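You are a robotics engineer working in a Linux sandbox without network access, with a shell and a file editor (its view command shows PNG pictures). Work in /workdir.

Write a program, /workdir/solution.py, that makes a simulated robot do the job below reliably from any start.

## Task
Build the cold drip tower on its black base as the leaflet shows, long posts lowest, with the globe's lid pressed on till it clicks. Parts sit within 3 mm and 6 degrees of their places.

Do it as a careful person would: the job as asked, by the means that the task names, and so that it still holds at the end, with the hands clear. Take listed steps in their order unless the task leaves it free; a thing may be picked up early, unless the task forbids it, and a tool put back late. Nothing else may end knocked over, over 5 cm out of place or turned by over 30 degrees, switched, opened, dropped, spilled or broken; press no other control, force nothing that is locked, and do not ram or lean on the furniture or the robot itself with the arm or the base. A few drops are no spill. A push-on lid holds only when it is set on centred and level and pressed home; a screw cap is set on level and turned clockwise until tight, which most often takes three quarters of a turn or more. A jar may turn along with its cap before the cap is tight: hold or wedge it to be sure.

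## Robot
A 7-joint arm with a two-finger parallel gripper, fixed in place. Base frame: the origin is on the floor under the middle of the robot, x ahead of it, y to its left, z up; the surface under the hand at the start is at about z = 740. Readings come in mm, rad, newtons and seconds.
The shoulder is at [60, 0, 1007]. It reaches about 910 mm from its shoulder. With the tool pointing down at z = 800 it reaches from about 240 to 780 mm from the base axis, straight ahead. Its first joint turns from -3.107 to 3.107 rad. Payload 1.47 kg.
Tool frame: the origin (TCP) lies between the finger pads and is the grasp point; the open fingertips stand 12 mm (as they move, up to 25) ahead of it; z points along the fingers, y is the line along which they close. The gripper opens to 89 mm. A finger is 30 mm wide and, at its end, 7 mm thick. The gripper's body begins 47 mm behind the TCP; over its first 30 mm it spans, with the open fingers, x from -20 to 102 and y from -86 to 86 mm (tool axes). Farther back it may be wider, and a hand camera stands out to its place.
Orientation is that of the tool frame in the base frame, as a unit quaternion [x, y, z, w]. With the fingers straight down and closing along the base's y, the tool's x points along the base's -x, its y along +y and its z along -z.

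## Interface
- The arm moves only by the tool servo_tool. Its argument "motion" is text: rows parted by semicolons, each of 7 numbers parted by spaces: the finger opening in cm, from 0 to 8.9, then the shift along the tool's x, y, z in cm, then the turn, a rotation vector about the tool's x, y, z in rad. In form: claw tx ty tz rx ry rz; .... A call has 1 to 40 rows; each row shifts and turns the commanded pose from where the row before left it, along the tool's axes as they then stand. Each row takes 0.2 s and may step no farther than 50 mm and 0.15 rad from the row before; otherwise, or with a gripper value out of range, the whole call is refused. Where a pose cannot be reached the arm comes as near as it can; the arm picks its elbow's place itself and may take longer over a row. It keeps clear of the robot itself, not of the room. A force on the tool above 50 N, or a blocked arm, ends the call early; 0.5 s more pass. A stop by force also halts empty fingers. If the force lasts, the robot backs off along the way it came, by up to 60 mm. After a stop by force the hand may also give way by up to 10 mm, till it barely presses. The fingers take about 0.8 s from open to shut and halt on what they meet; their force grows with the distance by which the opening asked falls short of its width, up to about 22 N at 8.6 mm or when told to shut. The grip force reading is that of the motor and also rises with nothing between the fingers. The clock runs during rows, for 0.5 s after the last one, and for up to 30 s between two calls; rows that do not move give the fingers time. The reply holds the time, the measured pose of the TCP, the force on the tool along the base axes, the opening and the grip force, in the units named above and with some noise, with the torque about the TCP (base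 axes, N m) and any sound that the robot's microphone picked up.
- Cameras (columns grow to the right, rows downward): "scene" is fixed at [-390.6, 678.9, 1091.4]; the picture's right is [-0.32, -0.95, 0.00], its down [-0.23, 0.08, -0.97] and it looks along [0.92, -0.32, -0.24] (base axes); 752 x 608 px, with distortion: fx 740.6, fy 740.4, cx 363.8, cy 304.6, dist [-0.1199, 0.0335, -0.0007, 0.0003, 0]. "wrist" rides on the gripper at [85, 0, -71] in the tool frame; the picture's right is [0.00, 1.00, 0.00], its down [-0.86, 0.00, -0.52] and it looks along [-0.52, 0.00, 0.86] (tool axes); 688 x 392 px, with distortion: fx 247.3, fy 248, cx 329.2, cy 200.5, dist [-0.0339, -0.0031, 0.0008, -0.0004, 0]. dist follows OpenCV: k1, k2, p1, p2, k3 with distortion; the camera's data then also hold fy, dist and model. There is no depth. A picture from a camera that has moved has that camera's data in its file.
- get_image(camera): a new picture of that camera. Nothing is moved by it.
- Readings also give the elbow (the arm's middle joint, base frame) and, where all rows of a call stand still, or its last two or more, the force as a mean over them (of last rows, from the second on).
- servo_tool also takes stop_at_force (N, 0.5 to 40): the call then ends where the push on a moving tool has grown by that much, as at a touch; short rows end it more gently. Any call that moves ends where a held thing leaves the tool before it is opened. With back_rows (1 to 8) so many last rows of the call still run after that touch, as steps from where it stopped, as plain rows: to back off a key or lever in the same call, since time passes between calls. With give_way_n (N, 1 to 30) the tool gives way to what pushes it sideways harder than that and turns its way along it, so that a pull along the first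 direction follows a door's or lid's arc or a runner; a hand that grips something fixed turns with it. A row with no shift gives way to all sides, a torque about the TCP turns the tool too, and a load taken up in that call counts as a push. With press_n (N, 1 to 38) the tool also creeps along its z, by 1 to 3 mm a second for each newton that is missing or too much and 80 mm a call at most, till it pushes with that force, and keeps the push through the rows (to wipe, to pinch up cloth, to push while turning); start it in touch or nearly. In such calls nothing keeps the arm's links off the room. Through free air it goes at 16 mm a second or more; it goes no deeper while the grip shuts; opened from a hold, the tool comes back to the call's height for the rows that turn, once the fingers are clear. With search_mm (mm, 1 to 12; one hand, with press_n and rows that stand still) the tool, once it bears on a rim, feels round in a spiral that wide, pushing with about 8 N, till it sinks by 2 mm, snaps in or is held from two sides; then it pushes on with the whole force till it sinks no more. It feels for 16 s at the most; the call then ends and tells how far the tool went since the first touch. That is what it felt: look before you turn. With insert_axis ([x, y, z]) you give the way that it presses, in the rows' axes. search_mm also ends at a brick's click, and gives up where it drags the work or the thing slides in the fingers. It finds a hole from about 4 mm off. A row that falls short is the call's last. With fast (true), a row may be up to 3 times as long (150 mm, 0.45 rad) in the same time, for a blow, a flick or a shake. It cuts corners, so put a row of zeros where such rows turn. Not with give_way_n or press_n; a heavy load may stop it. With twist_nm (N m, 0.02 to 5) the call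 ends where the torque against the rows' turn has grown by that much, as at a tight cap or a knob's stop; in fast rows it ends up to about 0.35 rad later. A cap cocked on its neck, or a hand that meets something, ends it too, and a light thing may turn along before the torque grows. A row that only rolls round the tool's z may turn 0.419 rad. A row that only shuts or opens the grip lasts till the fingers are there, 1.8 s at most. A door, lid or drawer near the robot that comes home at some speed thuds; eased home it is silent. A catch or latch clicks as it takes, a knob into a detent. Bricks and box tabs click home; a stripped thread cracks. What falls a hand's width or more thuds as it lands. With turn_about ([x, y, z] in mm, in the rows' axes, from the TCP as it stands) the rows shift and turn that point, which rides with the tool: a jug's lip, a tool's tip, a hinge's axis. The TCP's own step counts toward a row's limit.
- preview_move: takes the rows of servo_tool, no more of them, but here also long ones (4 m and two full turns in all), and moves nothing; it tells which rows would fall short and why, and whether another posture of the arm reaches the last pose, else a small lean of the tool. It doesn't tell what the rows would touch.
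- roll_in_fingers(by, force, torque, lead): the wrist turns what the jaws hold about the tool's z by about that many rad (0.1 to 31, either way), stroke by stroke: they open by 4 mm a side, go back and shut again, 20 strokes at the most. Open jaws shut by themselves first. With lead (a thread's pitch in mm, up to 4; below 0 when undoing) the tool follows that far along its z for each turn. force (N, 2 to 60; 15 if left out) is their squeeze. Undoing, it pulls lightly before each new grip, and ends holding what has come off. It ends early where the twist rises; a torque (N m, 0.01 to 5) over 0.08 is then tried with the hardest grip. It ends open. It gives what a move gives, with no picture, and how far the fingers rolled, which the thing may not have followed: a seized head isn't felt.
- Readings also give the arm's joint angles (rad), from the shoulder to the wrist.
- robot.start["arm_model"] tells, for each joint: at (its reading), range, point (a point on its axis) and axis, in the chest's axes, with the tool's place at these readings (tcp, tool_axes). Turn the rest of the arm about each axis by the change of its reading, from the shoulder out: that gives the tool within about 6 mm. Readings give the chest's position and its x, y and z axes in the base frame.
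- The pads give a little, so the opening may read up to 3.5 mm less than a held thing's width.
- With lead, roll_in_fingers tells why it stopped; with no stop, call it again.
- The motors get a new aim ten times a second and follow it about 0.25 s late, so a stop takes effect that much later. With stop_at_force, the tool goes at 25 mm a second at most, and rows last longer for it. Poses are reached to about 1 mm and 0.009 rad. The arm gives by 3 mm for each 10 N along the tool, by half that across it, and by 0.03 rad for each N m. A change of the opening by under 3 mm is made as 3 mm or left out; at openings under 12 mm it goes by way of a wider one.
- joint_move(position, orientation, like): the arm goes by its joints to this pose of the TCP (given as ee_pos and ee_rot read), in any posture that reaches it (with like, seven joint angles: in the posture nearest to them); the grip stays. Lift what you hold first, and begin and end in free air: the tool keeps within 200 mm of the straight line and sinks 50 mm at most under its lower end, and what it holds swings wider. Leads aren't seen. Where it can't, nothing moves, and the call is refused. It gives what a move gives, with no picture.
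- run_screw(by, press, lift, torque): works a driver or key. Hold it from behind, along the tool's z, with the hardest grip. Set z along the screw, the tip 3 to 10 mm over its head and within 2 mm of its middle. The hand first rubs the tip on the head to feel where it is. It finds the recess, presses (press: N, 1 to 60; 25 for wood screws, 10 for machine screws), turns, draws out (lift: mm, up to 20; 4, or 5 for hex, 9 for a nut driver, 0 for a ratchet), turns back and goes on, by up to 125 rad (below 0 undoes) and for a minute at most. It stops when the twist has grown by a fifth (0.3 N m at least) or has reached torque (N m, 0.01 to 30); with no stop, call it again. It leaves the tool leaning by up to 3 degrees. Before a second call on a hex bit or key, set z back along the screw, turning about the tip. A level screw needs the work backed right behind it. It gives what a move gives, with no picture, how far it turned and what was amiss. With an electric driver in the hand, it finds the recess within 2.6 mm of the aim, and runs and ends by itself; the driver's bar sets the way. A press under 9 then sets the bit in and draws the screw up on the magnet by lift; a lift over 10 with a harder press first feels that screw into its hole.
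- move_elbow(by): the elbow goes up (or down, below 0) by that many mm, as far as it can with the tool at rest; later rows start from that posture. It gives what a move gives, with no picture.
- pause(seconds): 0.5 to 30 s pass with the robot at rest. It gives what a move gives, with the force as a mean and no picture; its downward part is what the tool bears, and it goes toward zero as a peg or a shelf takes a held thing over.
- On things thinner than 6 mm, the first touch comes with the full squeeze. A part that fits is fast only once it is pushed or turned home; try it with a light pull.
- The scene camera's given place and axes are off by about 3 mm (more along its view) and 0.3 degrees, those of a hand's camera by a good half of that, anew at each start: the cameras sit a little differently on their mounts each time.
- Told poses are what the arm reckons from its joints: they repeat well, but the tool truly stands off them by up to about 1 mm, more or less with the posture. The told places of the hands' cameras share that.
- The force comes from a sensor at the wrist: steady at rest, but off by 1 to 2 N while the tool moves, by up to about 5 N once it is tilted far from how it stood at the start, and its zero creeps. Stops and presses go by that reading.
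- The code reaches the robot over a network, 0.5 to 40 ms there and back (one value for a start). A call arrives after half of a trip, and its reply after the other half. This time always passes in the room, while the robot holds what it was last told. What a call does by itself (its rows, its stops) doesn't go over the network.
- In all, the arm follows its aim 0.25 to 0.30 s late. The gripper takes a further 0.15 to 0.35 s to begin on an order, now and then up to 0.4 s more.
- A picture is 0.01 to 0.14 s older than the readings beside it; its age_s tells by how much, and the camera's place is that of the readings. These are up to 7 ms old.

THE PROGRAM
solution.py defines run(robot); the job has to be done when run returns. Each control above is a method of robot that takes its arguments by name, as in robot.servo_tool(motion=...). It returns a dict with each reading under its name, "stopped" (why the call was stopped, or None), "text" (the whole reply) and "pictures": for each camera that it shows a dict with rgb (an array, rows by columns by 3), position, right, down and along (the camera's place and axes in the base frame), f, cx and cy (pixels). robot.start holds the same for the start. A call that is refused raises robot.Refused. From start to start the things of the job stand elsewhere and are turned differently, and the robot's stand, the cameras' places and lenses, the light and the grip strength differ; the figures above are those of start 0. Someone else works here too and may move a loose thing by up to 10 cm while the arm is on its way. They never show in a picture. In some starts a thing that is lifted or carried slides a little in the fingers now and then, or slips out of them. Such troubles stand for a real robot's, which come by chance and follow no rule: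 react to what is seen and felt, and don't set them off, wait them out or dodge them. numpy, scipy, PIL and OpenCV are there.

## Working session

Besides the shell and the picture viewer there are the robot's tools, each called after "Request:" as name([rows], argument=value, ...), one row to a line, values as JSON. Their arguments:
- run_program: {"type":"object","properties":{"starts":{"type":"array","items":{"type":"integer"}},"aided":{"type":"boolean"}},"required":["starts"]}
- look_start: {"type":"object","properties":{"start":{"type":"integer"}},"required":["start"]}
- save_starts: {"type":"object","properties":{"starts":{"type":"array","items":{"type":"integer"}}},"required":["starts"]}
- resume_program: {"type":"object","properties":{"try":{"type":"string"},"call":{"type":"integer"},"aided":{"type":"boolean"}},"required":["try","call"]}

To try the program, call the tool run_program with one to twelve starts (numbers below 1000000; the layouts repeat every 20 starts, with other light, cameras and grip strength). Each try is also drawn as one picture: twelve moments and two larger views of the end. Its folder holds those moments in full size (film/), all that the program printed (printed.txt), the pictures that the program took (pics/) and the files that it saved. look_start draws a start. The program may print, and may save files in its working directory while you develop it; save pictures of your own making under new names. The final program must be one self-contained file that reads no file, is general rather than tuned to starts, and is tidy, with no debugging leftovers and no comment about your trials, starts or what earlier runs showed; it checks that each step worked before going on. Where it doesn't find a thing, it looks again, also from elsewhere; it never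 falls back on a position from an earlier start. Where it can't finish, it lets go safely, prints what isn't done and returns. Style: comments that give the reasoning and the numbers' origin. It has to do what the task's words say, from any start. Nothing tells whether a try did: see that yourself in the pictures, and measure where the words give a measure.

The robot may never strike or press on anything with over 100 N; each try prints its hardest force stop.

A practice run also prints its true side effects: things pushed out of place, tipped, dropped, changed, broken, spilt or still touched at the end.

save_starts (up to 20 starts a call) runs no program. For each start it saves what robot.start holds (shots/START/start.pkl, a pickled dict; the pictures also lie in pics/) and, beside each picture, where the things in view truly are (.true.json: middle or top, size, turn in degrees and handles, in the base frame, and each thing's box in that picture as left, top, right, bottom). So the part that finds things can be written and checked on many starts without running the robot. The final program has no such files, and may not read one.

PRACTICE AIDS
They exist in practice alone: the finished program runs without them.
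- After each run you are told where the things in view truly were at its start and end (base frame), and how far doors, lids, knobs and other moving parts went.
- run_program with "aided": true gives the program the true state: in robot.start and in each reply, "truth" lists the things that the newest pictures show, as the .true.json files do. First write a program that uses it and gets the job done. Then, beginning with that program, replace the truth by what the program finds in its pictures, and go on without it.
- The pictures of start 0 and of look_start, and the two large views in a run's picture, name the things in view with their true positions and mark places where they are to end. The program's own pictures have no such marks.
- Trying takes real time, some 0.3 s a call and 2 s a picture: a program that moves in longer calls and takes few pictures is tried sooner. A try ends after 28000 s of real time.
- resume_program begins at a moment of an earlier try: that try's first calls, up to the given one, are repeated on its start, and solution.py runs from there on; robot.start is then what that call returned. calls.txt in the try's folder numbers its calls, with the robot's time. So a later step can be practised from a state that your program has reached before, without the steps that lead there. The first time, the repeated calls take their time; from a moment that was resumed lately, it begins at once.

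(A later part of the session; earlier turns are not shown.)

Request:
resume_program(try="023_start276", call=163, aided=true)

```text
start 276: the program ran to its end; ended at 521 s after 73 calls; force stops 0; side effects: none; picture: runs/029_start276/film.png
truly, at the start (base frame, mm): tower base middle [480.0, 209.0, 754.0], turned -75.0 degrees; small carafe middle [718.0, 139.0, 777.0], turned -139.0 degrees; long post middle [184.0, 545.0, 809.0], turned -45.0 degrees; long post middle [227.0, 588.0, 809.0], turned -45.0 degrees; long post middle [269.0, 630.0, 809.0], turned -45.0 degrees; tower plate middle [269.0, 328.0, 746.0], turned 1.0 degrees; short post middle [227.0, 503.0, 791.0], turned -45.0 degrees; short post middle [269.0, 545.0, 791.0], turned -45.0 degrees; short post middle [312.0, 588.0, 791.0], turned -45.0 degrees; tower plate middle [458.0, 564.0, 746.0], turned -49.0 degrees; grounds cylinder middle [667.0, 74.0, 777.0], turned 44.0 degrees; filter disc middle [721.0, -57.0, 757.0], turned 144.0 degrees; drip spreader middle [574.0, 40.0, 748.0], turned 16.0 degrees; water globe middle [852.0, 4.0, 788.0], turned 65.0 degrees; drip valve rod middle [782.0, 67.0, 794.0], turned -45.0 degrees; globe lid middle [796.0, 203.0, 749.0], turned 104.0 degrees
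truly, at the end (base frame, mm): tower base middle [480.0, 209.0, 754.0], turned -75.0 degrees; small carafe middle [480.0, 210.0, 793.0], turned -123.0 degrees; long post middle [533.0, 224.0, 816.0], turned -99.0 degrees; long post middle [441.0, 247.0, 815.0], turned -87.0 degrees; long post middle [466.0, 155.0, 816.0], turned -109.0 degrees; tower plate middle [269.0, 328.0, 746.0], turned 1.0 degrees; short post middle [227.0, 503.0, 791.0], turned -45.0 degrees; short post middle [269.0, 545.0, 791.0], turned -45.0 degrees; short post middle [312.0, 588.0, 791.0], turned -45.0 degrees; tower plate middle [480.0, 209.0, 858.0], turned -74.0 degrees; grounds cylinder middle [480.0, 209.0, 873.0], turned 58.0 degrees; filter disc middle [481.0, 209.0, 885.0], turned 70.0 degrees; drip spreader middle [643.0, -18.0, 748.0], turned -34.0 degrees; water globe middle [852.0, 4.0, 788.0], turned 65.0 degrees; drip valve rod middle [782.0, 67.0, 794.0], turned -45.0 degrees; globe lid middle [796.0, 203.0, 749.0], turned 104.0 degrees
Setback: enough
Not done. Not on the tower: spreader, short post, short post, short post, plate, globe, lid, rod. The lid has not clicked.
```

```bash
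cd /workdir; for d in runs/02[7-9]*; do cut -c1-200 $d/log.txt; done
```

```text
resumed 024_start297
  14 found plate score 0.76 at [535.9 384.8 881.4] ERR[-0.1 -0.2  0.4] tilt 0/0 yaw 0.3
  14 tower base support 0.64 moved [-0.4  0.3  0. ] ERR[-0.3  1.2 -0. ] tilt 0/0 yaw -0.1 TRIAL ERR[-0.7  1.5 -0. ] tilt 0/0 yaw -0.1
  14 checked long post seated 0.56 astray 0.77 ERR[-0.5  2.8 -0.5] tilt 0/2 TRIAL ERR[0.5 0.6 0.6] tilt 2/2
14 plan plate cost 0.56 polar [596.7   0.7 899.4   0.    0.    0.3] opening 73.70 aside None cam [ 1.  -0.8  2.2] t 394.10 cpu 8.81
  16 seen plate there 0.80 ERR[-0.4 -0.2  0.4] tilt 0/0 yaw 0.2
  19 gripped plate  F[ 0.2  0.4 -0.6] w53.7
  21 hold plate slide 0.00 swing 0.00 there 0.72 ERR[ 0.5 -0.2  0.8] tilt 0/0 yaw 0.2 TRIAL ERR[ 0.5 -0.2  0.8] tilt 0/0 yaw 0.1
  23 hold plate slide 0.00 swing 0.00 there 0.75 ERR[ 0.2 -0.   0. ] tilt 0/0 yaw -0.1 TRIAL ERR[ 0.2 -0.   0. ] tilt 0/0 yaw -0.2
  23 tower base support 0.87 moved [ 0.2 -1.6  0. ] ERR[-0.7  1.5 -0. ] tilt 0/0 yaw -0.1 TRIAL ERR[-0.4 -0.1 -0. ] tilt 0/0 yaw -0.1
  25 touch plate left [-0.1  0.6  0.4] F[0.3 0.5 0. ] w53.7
  28 checked plate seated 0.81 astray 0.81 ERR[-0.3 -0.1  0. ] tilt 0/0 yaw -0.1 TRIAL ERR[-0.3 -0.1 -0.1] tilt 0/0 yaw -0.2
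!! Setback: enough
!! Not done. Not on the tower: cylinder, disc, spreader, short post, short post, short post, plate, globe, lid, rod. The lid has not clicked.
real time 110 cpu 10
resumed 021_start246
  8 found plate score 0.76 at [604.7 169.5 746. ] ERR[ 0.7 -0.5  0. ] tilt 0/180 yaw 59.7
  14 tower plate support 0.56 moved [ 0.3 -0.1  0. ] ERR[0.6 0.2 0. ] tilt 0/0 yaw -0.6 TRIAL ERR[1.  0.1 0. ] tilt 0/0 yaw -0.6
  14 checked short post seated 0.63 astray 0.64 ERR[0.4 0.4 0. ] tilt 0/0 TRIAL ERR[ 0.5  0.7 -0.5] tilt 0/0
14 plan plate cost 0.47 polar [570.3   0.4 764.    0.    0.   -0. ] opening 73.70 aside None cam [-0.5  1.2  1.2] t 472.00 cpu 5.28
  17 seen plate there 0.73 ERR[ 0.5 -0.5  0. ] tilt 0/180 yaw 59.7
  21 gripped plate  F[-0.4 -0.3 -0.3] w53.6
  23 hold plate slide 0.00 swing 0.00 there 0.53 ERR[-1.  -0.7  0.1] tilt 0/180 yaw 58.7 TRIAL ERR[-1.  -0.7  0.1] tilt 0/180 yaw 58.9
  25 hold plate slide 0.00 swing 0.00 there 0.49 ERR[-0.3  0.2 -0.5] tilt 0/180 yaw 59.3 TRIAL ERR[-0.3  0.2 -0.5] tilt 0/180 yaw 59.3
  25 tower plate support 0.38 moved [ 0.1 -0.8  0. ] ERR[1.  0.1 0. ] tilt 0/0 yaw -0.6 TRIAL ERR[ 1.1 -0.7  0. ] tilt 0/0 yaw -0.6
  27 touch plate left [ 0.1 -0.2 11.1] F[0.  0.1 0.5] w53.6
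  31 touch plate left [-0.2 -0.1  0.1] F[-0.3 -0.3  0.3] w53.6
  34 checked plate seated 0.70 astray 0.71 ERR[ 0.3 -1.   0. ] tilt 0/180 yaw 59.5 TRIAL ERR[ 0.3 -1.  -0.2] tilt 1/180 yaw -59.7
!! Setback: enough
!! Not done. Not on the tower: globe, lid, rod. The lid has not clicked.
real time 144 cpu 6
resumed 023_start276
  8 found disc score 0.40 at [582.6  86.9 753.2] ERR[ 0.6 -0.1 -0.8] tilt 120/119
  14 tower plate support 0.52 moved [0.3 0.4 0. ] ERR[-0.1  0.5  0. ] tilt 0/0 yaw 0.4 TRIAL ERR[0.1 0.9 0. ] tilt 0/0 yaw 0.4
  14 checked cylinder seated 0.42 astray 0.42 ERR[0.2 0.3 0. ] tilt 0/0 TRIAL ERR[-0.9 -0.5  0.5] tilt 2/0
14 plan spreader cost 0.37 polar [515.9   0.1 769.1   0.    0.    0.8] opening 75.80 aside [641.7 -18.1 740. ] cam [-2.3  2.1 -1.3] t 351.90 cpu 25.91
  16 seen spreader there 0.81 ERR[-0.6 -0.4  0. ] tilt 0/0
  19 gripped spreader  F[0.4 0.1 2.4] w56.0
  21 hold spreader slide 0.00 swing 0.00 there 0.69 ERR[ 0.2 -0.6 -0.4] tilt 0/0 TRIAL ERR[ 0.2 -0.6 -0.4] tilt 0/0
  23 hold spreader slide 0.00 swing 0.00 there 0.66 ERR[-0.9  0.   0.4] tilt 0/0 TRIAL ERR[-0.9  0.   0.4] tilt 0/0
  26 touch spreader left [0.8 0.4 0. ] F[-0.1  0.   0.1] w56.0
  36 found spreader score 0.71 at [642.9 -17.5 748. ] ERR[-0.1  0.5  0. ] tilt 0/0
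36 plan disc cost 6.50 polar [521.4   0.1 768.5   0.1  -0.   -1.9] opening 31.70 aside [395.6 422.4 756.2] cam [-1.6  2.1 -1.3] t 412.20 cpu 44.57
  38 seen disc there 0.49 ERR[ 0.7 -0.8 -0.8] tilt 120/119
  41 gripped disc  F[ 0.4  0.1 -0.5] w12.0
  43 hold disc slide 0.00 swing 0.00 there 0.44 ERR[ 0.1 -1.3 -0.9] tilt 120/119 TRIAL ERR[ 0.1 -1.3 -0.9] tilt 120/119
  46 hold disc slide 4.00 swing 0.00 there 0.18 ERR[-0.8 -0.1 -0.1] tilt 45/44 TRIAL ERR[-1.1 -0.6 -4. ] tilt 45/44
  48 touch disc left [ 1.   0.8 -4.6] F[ 0.1  1.4 -0.3] w12.0
  58 found disc score 0.60 at [394.5 415.1 757.5] ERR[ 0.5 -0.9  0.5] tilt 0/0
58 plan disc cost 3.14 polar [531.3   0.9 791.6  -0.   -0.1  -0. ] opening 31.70 aside None cam [-0.9  2.1 -1.3] t 487.60 cpu 51.37
  60 seen disc there 0.63 ERR[ 0.8 -1.1  0.5] tilt 0/0
  63 gripped disc  F[ 0.2 -0.1  0. ] w11.6
  65 hold disc slide -4.00 swing 0.00 there 0.33 ERR[-0.3 -0.1  0.1] tilt 0/1 TRIAL ERR[-0.3 -0.1  4.1] tilt 0/1
  67 hold disc slide 4.00 swing 0.00 there 0.57 ERR[-1.  -0.3  3.8] tilt 0/1 TRIAL ERR[-1.  -0.3 -0.2] tilt 0/1
  67 tower plate support 0.74 moved [-0.2 -0.3  0. ] ERR[ 0.1 -0.1  0. ] tilt 0/0 yaw -0.6 TRIAL ERR[-0.  -0.4  0. ] tilt 0/0 yaw -0.6
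  69 touch disc left [ 1.   0.2 -0.3] F[-0.1 -0.3 -0.3] w11.6
  72 checked disc seated 0.48 astray 0.50 ERR[-0.7  0.2 -0.5] tilt 0/0 TRIAL ERR[-0.3  0.5  3.4] tilt 3/0
!! Setback: enough
!! Not done. Not on the tower: spreader, short post, short post, short post, plate, globe, lid, rod. The lid has not clicked.
real time 351 cpu 52
```

Request:
resume_program(try="020_start221", call=128, aided=true)

```text
start 221: the program ran to its end; ended at 672 s after 294 calls; force stops 0; side effects: none; picture: runs/030_start221/film.png
truly, at the start (base frame, mm): tower base middle [381.0, 323.0, 754.0], turned -21.0 degrees; small carafe middle [645.0, 200.0, 777.0], turned 82.0 degrees; long post middle [78.0, 581.0, 809.0], turned -45.0 degrees; long post middle [121.0, 623.0, 809.0], turned -45.0 degrees; long post middle [163.0, 665.0, 809.0], turned -45.0 degrees; tower plate middle [168.0, 421.0, 746.0], turned 44.0 degrees; short post middle [121.0, 538.0, 791.0], turned -45.0 degrees; short post middle [163.0, 581.0, 791.0], turned -45.0 degrees; short post middle [206.0, 623.0, 791.0], turned -45.0 degrees; tower plate middle [383.0, 657.0, 746.0], turned -25.0 degrees; grounds cylinder middle [555.0, 411.0, 777.0], turned 48.0 degrees; filter disc middle [539.0, 55.0, 757.0], turned 60.0 degrees; drip spreader middle [732.0, 128.0, 748.0], turned -49.0 degrees; water globe middle [580.0, 291.0, 801.0], turned -45.0 degrees; drip valve rod middle [675.0, 103.0, 794.0], turned -45.0 degrees; globe lid middle [478.0, 116.0, 749.0], turned 21.0 degrees
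truly, at the end (base frame, mm): tower base middle [381.0, 323.0, 754.0], turned -21.0 degrees; small carafe middle [383.0, 324.0, 793.0], turned 112.0 degrees; long post middle [401.0, 375.0, 816.0], turned -84.0 degrees; long post middle [327.0, 315.0, 815.0], turned -77.0 degrees; long post middle [416.0, 281.0, 815.0], turned -86.0 degrees; tower plate middle [168.0, 421.0, 746.0], turned 44.0 degrees; short post middle [121.0, 538.0, 791.0], turned -45.0 degrees; short post middle [163.0, 581.0, 791.0], turned -45.0 degrees; short post middle [206.0, 623.0, 791.0], turned -45.0 degrees; tower plate middle [382.0, 324.0, 858.0], turned -140.0 degrees; grounds cylinder middle [555.0, 411.0, 777.0], turned 48.0 degrees; filter disc middle [539.0, 55.0, 757.0], turned 60.0 degrees; drip spreader middle [732.0, 128.0, 748.0], turned -49.0 degrees; water globe middle [580.0, 291.0, 801.0], turned -45.0 degrees; drip valve rod middle [675.0, 103.0, 794.0], turned -45.0 degrees; globe lid middle [478.0, 116.0, 749.0], turned 21.0 degrees
Setback: the plate did not go into its place
Setback: the plate did not go into its place
Setback: there was nothing under the plate where it was to stand
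Setback: there is no room for the hand to set the plate down
Setback: there was nothing under the plate where it was to stand
Setback: there is no room for the hand to set the plate down
Setback: there was nothing under the plate where it was to stand
Setback: the plate slipped out of the fingers while lining it up
Setback: enough
Not done. Not on the tower: cylinder, disc, spreader, short post, short post, short post, plate, globe, lid, rod. The lid has not clicked.
```

Request:
resume_program(try="023_start261", call=306, aided=true)

```text
start 261: the program ran to its end; ended at 919 s after 133 calls; force stops 0; side effects: none; picture: runs/031_start261/film.png
truly, at the start (base frame, mm): tower base middle [381.0, 323.0, 754.0], turned -21.0 degrees; small carafe middle [645.0, 200.0, 777.0], turned 82.0 degrees; long post middle [78.0, 581.0, 809.0], turned -45.0 degrees; long post middle [121.0, 623.0, 809.0], turned -45.0 degrees; long post middle [163.0, 665.0, 809.0], turned -45.0 degrees; tower plate middle [168.0, 421.0, 746.0], turned 44.0 degrees; short post middle [121.0, 538.0, 791.0], turned -45.0 degrees; short post middle [163.0, 581.0, 791.0], turned -45.0 degrees; short post middle [206.0, 623.0, 791.0], turned -45.0 degrees; tower plate middle [383.0, 657.0, 746.0], turned -25.0 degrees; grounds cylinder middle [555.0, 411.0, 777.0], turned 48.0 degrees; filter disc middle [539.0, 55.0, 757.0], turned 60.0 degrees; drip spreader middle [732.0, 128.0, 748.0], turned -49.0 degrees; water globe middle [580.0, 291.0, 801.0], turned -45.0 degrees; drip valve rod middle [675.0, 103.0, 794.0], turned -45.0 degrees; globe lid middle [478.0, 116.0, 749.0], turned 21.0 degrees
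truly, at the end (base frame, mm): tower base middle [381.0, 323.0, 754.0], turned -21.0 degrees; small carafe middle [382.0, 324.0, 793.0], turned 111.0 degrees; long post middle [401.0, 375.0, 815.0], turned -86.0 degrees; long post middle [327.0, 314.0, 816.0], turned -75.0 degrees; long post middle [416.0, 281.0, 815.0], turned -86.0 degrees; tower plate middle [382.0, 323.0, 940.0], turned -20.0 degrees; short post middle [417.0, 280.0, 905.0], turned -156.0 degrees; short post middle [401.0, 375.0, 905.0], turned -87.0 degrees; short post middle [327.0, 314.0, 905.0], turned -96.0 degrees; tower plate middle [382.0, 323.0, 858.0], turned -141.0 degrees; grounds cylinder middle [381.0, 324.0, 873.0], turned 57.0 degrees; filter disc middle [382.0, 325.0, 884.0], turned 120.0 degrees; drip spreader middle [382.0, 324.0, 912.0], turned 10.0 degrees; water globe middle [382.0, 324.0, 973.0], turned -25.0 degrees; drip valve rod middle [382.0, 324.0, 1000.0], turned -147.0 degrees; globe lid middle [382.0, 324.0, 1023.0], turned 51.0 degrees
Setback: there is no way to take the rod
Setback: there is no way to take the rod
Setback: there is no way to take the rod
Setback: there is no way to take the rod
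Setback: there is no way to take the rod
The tower is built.
```

Request:
resume_program(try="021_start243", call=338, aided=true)

```text
start 243: the program ran to its end; ended at 844 s after 105 calls; force stops 0; side effects: tower short0 on the floor; picture: runs/032_start243/film.png
truly, at the start (base frame, mm): tower base middle [408.0, 207.0, 754.0], turned -170.0 degrees; small carafe middle [792.0, 85.0, 777.0], turned 23.0 degrees; long post middle [149.0, 510.0, 809.0], turned -45.0 degrees; long post middle [192.0, 552.0, 809.0], turned -45.0 degrees; long post middle [234.0, 595.0, 809.0], turned -45.0 degrees; tower plate middle [291.0, 398.0, 746.0], turned 32.0 degrees; short post middle [192.0, 467.0, 791.0], turned -45.0 degrees; short post middle [234.0, 510.0, 791.0], turned -45.0 degrees; short post middle [276.0, 552.0, 791.0], turned -45.0 degrees; tower plate middle [482.0, 471.0, 746.0], turned 54.0 degrees; grounds cylinder middle [557.0, 295.0, 777.0], turned -103.0 degrees; filter disc middle [500.0, 74.0, 757.0], turned -117.0 degrees; drip spreader middle [588.0, -53.0, 748.0], turned 85.0 degrees; water globe middle [655.0, 54.0, 778.0], turned -31.0 degrees; drip valve rod middle [746.0, 32.0, 794.0], turned -45.0 degrees; globe lid middle [768.0, -24.0, 749.0], turned -120.0 degrees
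truly, at the end (base frame, mm): tower base middle [408.0, 207.0, 754.0], turned -170.0 degrees; small carafe middle [407.0, 207.0, 793.0], turned 2.0 degrees; long post middle [450.0, 243.0, 816.0], turned -96.0 degrees; long post middle [356.0, 226.0, 816.0], turned -105.0 degrees; long post middle [418.0, 153.0, 816.0], turned -95.0 degrees; tower plate middle [416.0, 640.0, 746.0], turned 73.0 degrees; short post middle [226.0, 450.0, 749.0], turned -46.0 degrees; short post middle [451.0, 243.0, 905.0], turned -85.0 degrees; tower plate middle [408.0, 207.0, 858.0], turned -110.0 degrees; grounds cylinder middle [408.0, 208.0, 873.0], turned -47.0 degrees; filter disc middle [409.0, 209.0, 885.0], turned 44.0 degrees; drip spreader middle [409.0, 208.0, 912.0], turned 122.0 degrees; water globe middle [672.0, 70.0, 778.0], turned -79.0 degrees; drip valve rod middle [746.0, 32.0, 794.0], turned -45.0 degrees; globe lid middle [768.0, -24.0, 749.0], turned -120.0 degrees
Setback: enough
Not done. Not on the tower: short post, short post, plate, globe, lid, rod. The lid has not clicked.
```

```bash
cd /workdir; for d in runs/03[0-2]*; do cut -c1-200 $d/log.txt; done
```

```text
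resumed 020_start221
  8 found plate score 0.66 at [401.9 383.7 796.2] ERR[-0.1  0.7  0.2] tilt 47/47 yaw 12.6
  14 tower base support 0.51 moved [ 0.4 -0.3  0. ] ERR[ 0.4  1.4 -0. ] tilt 0/0 yaw 0.3 TRIAL ERR[ 0.8  1.1 -0. ] tilt 0/0 yaw 0.3
  14 checked long post seated 0.63 astray 0.68 ERR[ 0.1 -0.   0.5] tilt 0/0 TRIAL ERR[-0.5  1.   0.5] tilt 0/0
14 plan plate cost 3.71 polar [532.6   0.9 788.4  -0.5   0.3  -0.3] opening 61.70 aside None cam [-0.9  0.1 -3.7] t 298.20 cpu 9.28
  17 seen plate there 0.77 ERR[0.1 0.6 0.1] tilt 47/47 yaw 12.6
  21 gripped plate  F[0.  0.5 2.5] w52.1
  23 hold plate slide 0.00 swing -18.00 there 0.34 ERR[4.3 7.8 1.9] tilt 47/48 yaw 19.4 TRIAL ERR[4.3 7.7 1.8] tilt 60/48 yaw 24.7
  25 hold plate slide 0.00 swing 0.00 there 0.43 ERR[1.7 2.7 7.8] tilt 0/12 yaw 4.3 TRIAL ERR[1.7 2.7 7.8] tilt 0/12 yaw 4.7
  25 tower base support 0.48 moved [ 0.2 -0.4  0. ] ERR[ 0.8  1.1 -0. ] tilt 0/0 yaw 0.3 TRIAL ERR[ 1.   0.7 -0. ] tilt 0/0 yaw 0.3
  30 touch plate left [ 0.7  1.  31.1] F[-0.2  0.4  0.4] w48.7
  36 touch plate left [-0.1 -0.  31.2] F[ 0.1  0.4 -0.5] w48.7
  42 touch plate left [ 1.1 -0.1 30.9] F[-0.1  0.  -0.5] w48.7
  46 touch plate left [ 0.6  0.7 31.2] F[ 0.  -0.2 -0.2] w48.7
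  52 touch plate left [-0.1  0.5 31.2] F[0.1 0.  0.1] w48.7
  57 touch plate left [ 0.4  0.7 31.2] F[ 0.2  0.  -0.2] w48.7
  60 touch plate left [ 0.3  0.2 31.1] F[ 0.2  0.1 -0.2] w48.7
!! Setback: the plate did not go into its place
  63 hold plate slide 0.00 swing -9.00 there 0.39 ERR[3.6 2.8 7.9] tilt 0/1 yaw 8.2 TRIAL ERR[3.3 2.8 7.6] tilt 9/1 yaw 8.6
  63 tower base support 0.47 moved [ 0.1 -0.1  0. ] ERR[ 1.   0.7 -0. ] tilt 0/0 yaw 0.3 TRIAL ERR[ 1.1  0.6 -0. ] tilt 0/0 yaw 0.3
  68 touch plate left [ 0.9  1.5 32.4] F[0.2 0.1 0.4] w48.7
  74 touch plate left [-0.   0.8 32.3] F[ 0.2  0.2 -0.1] w48.7
  79 touch plate left [ 0.3  0.5 32.4] F[ 0.4 -0.2 -0.3] w48.7
  84 touch plate left [ 0.2  0.3 32.6] F[-0.4  0.   0.1] w48.7
  90 touch plate left [ 0.2 -0.  32.5] F[ 0.3  0.6 -0.2] w48.7
  96 touch plate left [ 0.6  1.1 32.6] F[ 0.3 -0.1 -0.7] w48.7
  102 touch plate left [ 0.3 -0.5 32.6] F[ 0.3 -0.3 -0.6] w48.7
  108 touch plate left [ 1.   0.  32.9] F[-0.1  0.  -0.2] w48.3
  114 touch plate left [ 0.5  0.9 32.6] F[ 0.6 -0.2 -0.6] w48.3
  120 touch plate left [ 0.2  0.4 32.8] F[ 0.5 -0.1 -0.4] w48.3
  126 touch plate left [ 0.4  0.5 32.6] F[ 0.3  0.3 -0.3] w48.3
  129 touch plate left [ 0.3 -0.1 32.9] F[ 0.3 -0.4 -0.8] w48.3
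  134 touch plate left [ 0.7  0.4 33.1] F[ 0.5  0.1 -0.8] w48.3
  137 touch plate left [-0.5 -0.2 33. ] F[ 0.  -0.1  0. ] w48.3
  143 touch plate left [-0.1  0.4 32.8] F[ 0.2  0.  -0.3] w48.3
  146 touch plate left [-0.  -0.4 33.3] F[ 0.3  0.  -0.2] w48.3
  152 touch plate left [ 1.  -0.1 33. ] F[-0.1 -0.2 -0.4] w48.3
  158 touch plate left [-0.5  0.1 33.3] F[ 0.1 -0.1 -0.8] w48.3
  164 touch plate left [ 0.7  0.6 33.6] F[ 0.2 -0.1  0.3] w48.3
  170 touch plate left [ 0.5  0.6 32.7] F[ 0.3  0.2 -0.1] w48.3
  174 touch plate left [ 0.1  0.2 32.8] F[ 0.2 -0.3 -0.4] w48.3
  177 touch plate left [ 0.2 -0.1 33.1] F[ 0.1 -0.2  0.3] w48.3
  183 touch plate left [ 0.6  0.3 32.7] F[ 0.1  0.3 -0.6] w48.3
!! Setback: the plate did not go into its place
  186 hold plate slide 0.00 swing -15.00 there 0.39 ERR[11.  -1.1  6.5] tilt 40/43 yaw 4.1 TRIAL ERR[11.3 -0.9  4.2] tilt 56/43 yaw 8.7
  190 touch plate left [ -1.8   0.5 -17.3] F[0.2 0.2 0.1] w48.1
!! Setback: there was nothing under the plate where it was to stand
!! Setback: there is no room for the hand to set the plate down
  193 hold plate slide 0.00 swing 12.00 there 0.36 ERR[ 8.3 -0.9  8.2] tilt 40/15 yaw 13.9 TRIAL ERR[ 8.2 -0.9  7.7] tilt 28/15 yaw 11.4
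  198 touch plate left [  0.4   0.4 -17.2] F[ 0.3  0.5 -0.4] w48.1
!! Setback: there was nothing under the plate where it was to stand
!! Setback: there is no room for the hand to set the plate down
  201 hold plate slide 0.00 swing 9.00 there 0.40 ERR[ 8.4 -1.5  6.7] tilt 40/17 yaw 13.9 TRIAL ERR[ 8.2 -1.4  6.4] tilt 31/17 yaw 12.0
  206 touch plate left [ -0.9   0.8 -18.1] F[0.6 0.4 0. ] w48.1
!! Setback: there was nothing under the plate where it was to stand
  209 hold plate slide 8.00 swing 0.00 there 0.42 ERR[ 4.1  3.5 11. ] tilt 0/9 yaw 9.4 TRIAL ERR[5.3 3.6 1.8] tilt 3/9 yaw 9.5
  209 tower base support 0.33 moved [ 0. -0.  0.] ERR[ 1.1  0.6 -0. ] tilt 0/0 yaw 0.3 TRIAL ERR[ 1.1  0.6 -0. ] tilt 0/0 yaw 0.3
  211 touch plate left [ 0.1  0.4 24.7] F[ 0.6  0.1 -0.8] w48.1
  215 touch plate left [-0.3 -0.1 24.6] F[ 0.2  0.3 -0.4] w48.1
  221 touch plate left [-0.1 -0.3 24.2] F[0.5 0.3 0. ] w48.1
  227 touch plate left [ 0.2  0.6 23.4] F[ 0.8  0.4 -0.4] w48.1
  230 touch plate left [-0.2 -0.4 23.9] F[ 0.4  0.5 -0.4] w48.1
  234 touch plate left [ 0.5  0.1 23.8] F[ 0.8  0.4 -0.2] w48.1
  240 touch plate left [ 0.7  0.5 23.7] F[ 0.4 -0.1  0.1] w48.1
  243 touch plate left [ 0.3  0.3 27. ] F[ 0.4 -0.2  0.3] w47.7
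  249 touch plate left [ 0.1  0.5 26.7] F[0.6 0.  0.2] w47.7
  253 touch plate left [ 0.5  0.4 26.5] F[ 0.1  0.2 -0.6] w47.7
  259 touch plate left [-0.1  0.4 25.9] F[ 0.5  0.2 -0.7] w47.7
    STOP 261 stopped in row 2: the held thing left the tool; the commanded pose is now the measured one
!! Setback: the plate slipped out of the fingers while lining it up
  276 found plate score 0.69 at [375.4 317.9 881.3] ERR[ 0.4 -0.1  0.3] tilt 0/0 yaw -0.2
  276 tower base support 0.59 moved [-0.6  0.5  0. ] ERR[ 1.1  0.6 -0. ] tilt 0/0 yaw 0.3 TRIAL ERR[ 0.5  1.1 -0. ] tilt 0/0 yaw 0.3
  276 checked long post seated 0.72 astray 0.73 ERR[ 0.9 -0.  -0.5] tilt 0/0 TRIAL ERR[ 1.1  0.3 -0.1] tilt 1/0
276 plan plate cost 0.51 polar [452.6   0.9 899.2   0.    0.   -0.2] opening 73.70 aside None cam [-0.7  0.1 -3.7] t 637.00 cpu 35.44
  278 seen plate there 0.75 ERR[ 0.7 -0.   0.3] tilt 0/0 yaw -0.2
  281 gripped plate  F[0.2 0.2 0. ] w53.1
  283 hold plate slide 0.00 swing 0.00 there 0.52 ERR[-0.7 -0.1  0.2] tilt 0/0 yaw -0.2 TRIAL ERR[-0.7 -0.1  0.2] tilt 0/0 yaw -0.5
  285 hold plate slide 0.00 swing 0.00 there 0.64 ERR[-0.5 -0.  -0.2] tilt 0/0 yaw -0.7 TRIAL ERR[-0.5 -0.  -0.2] tilt 0/0 yaw -0.2
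  285 tower base support 0.83 moved [-0.1 -0.4  0. ] ERR[ 0.5  1.1 -0. ] tilt 0/0 yaw 0.3 TRIAL ERR[ 0.4  0.7 -0. ] tilt 0/0 yaw 0.3
  290 touch plate left [-0.   0.4  0.2] F[-0.3 -0.2  0.1] w53.1
  293 checked plate seated 0.76 astray 0.76 ERR[0.  0.3 0. ] tilt 0/0 yaw -0.8 TRIAL ERR[ 0.   0.3 -0.3] tilt 0/0 yaw -0.8
!! Setback: enough
!! Not done. Not on the tower: cylinder, disc, spreader, short post, short post, short post, plate, globe, lid, rod. The lid has not clicked.
real time 629 cpu 36
resumed 023_start261
  16 tower plate support 0.52 moved [-0.  -0.1  0. ] ERR[-0.3  0.7  0. ] tilt 0/0 yaw -0.5 TRIAL ERR[-0.3  0.6  0. ] tilt 0/0 yaw -0.4
  16 checked lid seated 0.73 astray 0.74 ERR[0.  0.2 0. ] tilt 0/0 TRIAL ERR[-0.4  0.3  0.1] tilt 1/0
  32 found rod score 0.64 at [440.1 213.2 746.9] ERR[-0.9  1.2  0.9] tilt 87/85
  32 shove rod first [422.  205.  771.4] stroke [ 35.4 -35.4   0. ] polar [416.1   0.5 771.4   0.5  -0.6  -0.1]
!! Setback: there is no way to take the rod
  63 found rod score 0.61 at [447.8 204.6 746.6] ERR[-1.2  0.6  0.6] tilt 86/85
  63 shove rod first [420.3 208.5 771.4] stroke [ 35.4 -35.4   0. ] polar [416.3   0.5 771.4   0.5  -0.6  -0.1]
  76 found rod score 0.64 at [448.  200.7 744.8] ERR[-1.  -0.3 -1.2] tilt 83/85
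!! Setback: there is no way to take the rod
  76 shove rod first [429.1 211.  776.4] stroke [ 35.4 -35.4   0. ] polar [425.1   0.5 776.4   0.2  -0.3  -1.1]
  89 found rod score 0.63 at [455.3 193.9 746.5] ERR[-0.7  0.9  0.5] tilt 86/85
!! Setback: there is no way to take the rod
  89 shove rod first [412.4 218.7 767.8] stroke [ 35.4 -35.4   0. ] polar [414.7   0.6 767.8   0.5  -0.7  -0.7]
  102 found rod score 0.64 at [463.4 188.2 746.5] ERR[-0.6  1.2  0.5] tilt 84/85
!! Setback: there is no way to take the rod
  102 shove rod first [416.3 216.4 770.7] stroke [ 35.4 -35.4   0. ] polar [416.9   0.5 770.7   0.4  -0.7  -1.7]
  115 found rod score 0.65 at [495.  156.7 747.2] ERR[-1.   1.7  1.2] tilt 86/85
!! Setback: there is no way to take the rod
115 plan rod cost 4.80 polar [494.2   0.2 774.1   0.4   0.3  -0.9] opening 38.00 aside None cam [ 0.6  1.8 -1.6] t 877.10 cpu 58.94
  117 seen rod there 0.56 ERR[-1.   1.4  1. ] tilt 86/85
  120 gripped rod  F[-0.2  0.8 -0.1] w17.6
  122 hold rod slide 0.00 swing 0.00 there 0.63 ERR[-0.5  0.6  0.5] tilt 86/85 TRIAL ERR[-0.5  0.6  0.5] tilt 86/85
  124 hold rod slide -2.00 swing 0.00 there 0.45 ERR[-1.7  0.6 -0.7] tilt 0/1 TRIAL ERR[-1.7  0.6 -0.7] tilt 0/1
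  124 tower plate support 0.52 moved [ 0.1 -0.3  0. ] ERR[-0.3  0.6  0. ] tilt 0/0 yaw -0.4 TRIAL ERR[-0.2  0.4  0. ] tilt 0/0 yaw -0.3
  129 touch rod left [-0.7  0.5 -0.9] F[0.1 0.  0.8] w17.6
  132 checked rod seated 0.64 astray 0.67 ERR[-0.2  0.   1. ] tilt 0/0 TRIAL ERR[ 0.3  0.1 -1.7] tilt 1/0
!! The tower is built.
real time 426 cpu 60
resumed 021_start243
  8 found short post score 0.63 at [226.9 449.6 748.2] ERR[ 0.9 -0.4 -0.8] tilt 90/90
  14 tower plate support 0.51 moved [-0.1  0.2  0. ] ERR[ 0.2 -0.8  0. ] tilt 0/180 yaw -60.0 TRIAL ERR[ 0.2 -0.6  0. ] tilt 0/180 yaw -60.0
  14 checked spreader seated 0.77 astray 0.78 ERR[-0.5  0.2  0. ] tilt 0/0 TRIAL ERR[-0.3  0.4  0. ] tilt 1/0
  31 found short post score 0.67 at [276.9 552.7 791. ] ERR[0.9 0.7 0. ] tilt 0/0
  38 tower plate support 0.53 moved [0.1 0.2 0. ] ERR[ 0.2 -0.6  0. ] tilt 0/180 yaw -60.0 TRIAL ERR[ 0.3 -0.4  0. ] tilt 0/180 yaw -60.0
  38 checked spreader seated 0.77 astray 0.78 ERR[-0.3  0.4  0. ] tilt 0/0 TRIAL ERR[-0.1  0.5 -0.1] tilt 0/0
  62 tower plate support 0.53 moved [-0.  -0.3  0. ] ERR[ 0.3 -0.4  0. ] tilt 0/180 yaw -60.0 TRIAL ERR[ 0.3 -0.7  0. ] tilt 0/180 yaw -60.0
  62 checked spreader seated 0.77 astray 0.78 ERR[-0.4  0.1  0. ] tilt 0/0 TRIAL ERR[-0.1  0.3 -0. ] tilt 1/0
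62 plan plate cost 1.31 polar [438.5   1.1 764.    0.    0.    0.5] opening 73.70 aside [416.4 637.7 740. ] cam [ 0.1  0.8 -0.7] t 759.10 cpu 15.61
  65 seen plate there 0.72 ERR[ 0.3 -0.7  0. ] tilt 0/0 yaw 0.2
  71 gripped plate  F[-0.5 -0.8  0.4] w53.6
  73 hold plate slide 0.00 swing 0.00 there 0.53 ERR[ 0.  -0.9 -0.5] tilt 0/0 yaw -0.7 TRIAL ERR[ 0.  -0.9 -0.5] tilt 0/0 yaw -0.2
  75 hold plate slide 0.00 swing 0.00 there 0.66 ERR[ 0.6 -1.4 -0.3] tilt 0/0 yaw -0.5 TRIAL ERR[ 0.6 -1.4 -0.3] tilt 0/0 yaw -0.2
  77 touch plate left [ 0.2  1.  -0.5] F[-0.7 -0.4  0.8] w53.6
  87 found plate score 0.73 at [415.9 639.6 746. ] ERR[-0.1 -0.4  0. ] tilt 0/0 yaw -0.7
87 plan short post cost 0.53 polar [593.8   1.2 819.3   0.    0.    0. ] opening 38.00 aside None cam [-0.8  0.8 -0.7] t 811.40 cpu 21.24
  89 seen short post there 0.70 ERR[ 0.6 -0.1  0. ] tilt 0/0
  93 gripped short post  F[-0.1 -0.7 -0.3] w18.0
  95 hold short post slide 0.00 swing 0.00 there 0.68 ERR[ 0.8 -0.8  0.2] tilt 0/1 TRIAL ERR[ 0.8 -0.8  0.2] tilt 0/1
  97 hold short post slide 0.00 swing 0.00 there 0.75 ERR[ 0.6 -0.7  0.6] tilt 0/1 TRIAL ERR[ 0.6 -0.7  0.6] tilt 0/1
  97 tower plate support 0.46 moved [-0.3 -0.3  0. ] ERR[ 0.3 -0.7  0. ] tilt 0/180 yaw -60.0 TRIAL ERR[ 0. -1.  0.] tilt 0/180 yaw -60.0
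  101 touch short post left [ 0.3 -0.1  0.4] F[-0.2 -0.6  0.2] w18.0
  104 checked short post seated 0.68 astray 0.74 ERR[ 0.  -0.3  0. ] tilt 0/0 TRIAL ERR[-2.2 -1.4 -1.1] tilt 3/0
!! Setback: enough
!! Not done. Not on the tower: short post, short post, plate, globe, lid, rod. The lid has not clicked.
real time 259 cpu 22
```

```bash
cd /workdir; ls; ls dev | head -100; wc -l src/*.py; cat dev/final.sh
```

```text
dev
pics
runs
shots
solution.py
src
start0
aided0.py
build.sh
data.py
debug.py
dropper.py
drops.py
ed.py
ends.py
final.sh
final_018.py
lib0.py
lib1.py
lint.py
ls.py
mc.py
mk.sh
mkresume.py
mkworlds.py
mont.py
rec.py
resumer.py
seat.py
shapefit.py
sol.py
src_017
src_018
src_024
t1.py
t10.py
t11.py
t12.py
t13.py
t14.py
t15.py
t16.py
t17.py
t18.py
t19.py
t2.py
t20.py
t21.py
t22.py
t23.py
t3.py
t30.py
t31.py
t32.py
t33.py
t34.py
t35.py
t36.py
t37.py
t38.py
t39.py
t4.py
t40.py
t41.py
t42.py
t43.py
t44.py
t5.py
t6.py
t7.py
t8.py
t9.py
tv.py
util.py
worlds.pkl
    66 src/00_head.py
   189 src/10_parts.py
   304 src/20_see.py
   372 src/30_find.py
   340 src/40_plan.py
   150 src/45_order.py
   103 src/50_arm.py
   579 src/60_job.py
  2103 total
#!/bin/sh
cd /workdir; python3 - <<'PY'
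import glob,re,ast
s=''.join(open(f).read() for f in sorted(glob.glob('src/[0-9]*.py')))
s=s.replace("\n    def log(self, *args, **kwargs):\n        pass\n","")
s=''.join(l for l in s.splitlines(True) if not l.lstrip().startswith('self.log('))
assert 'self.log' not in s and 'truth' not in s.replace('feel the truth','')
ast.parse(s); open('solution.py','w').write(s); print(len(s.splitlines()),'lines')
PY
```

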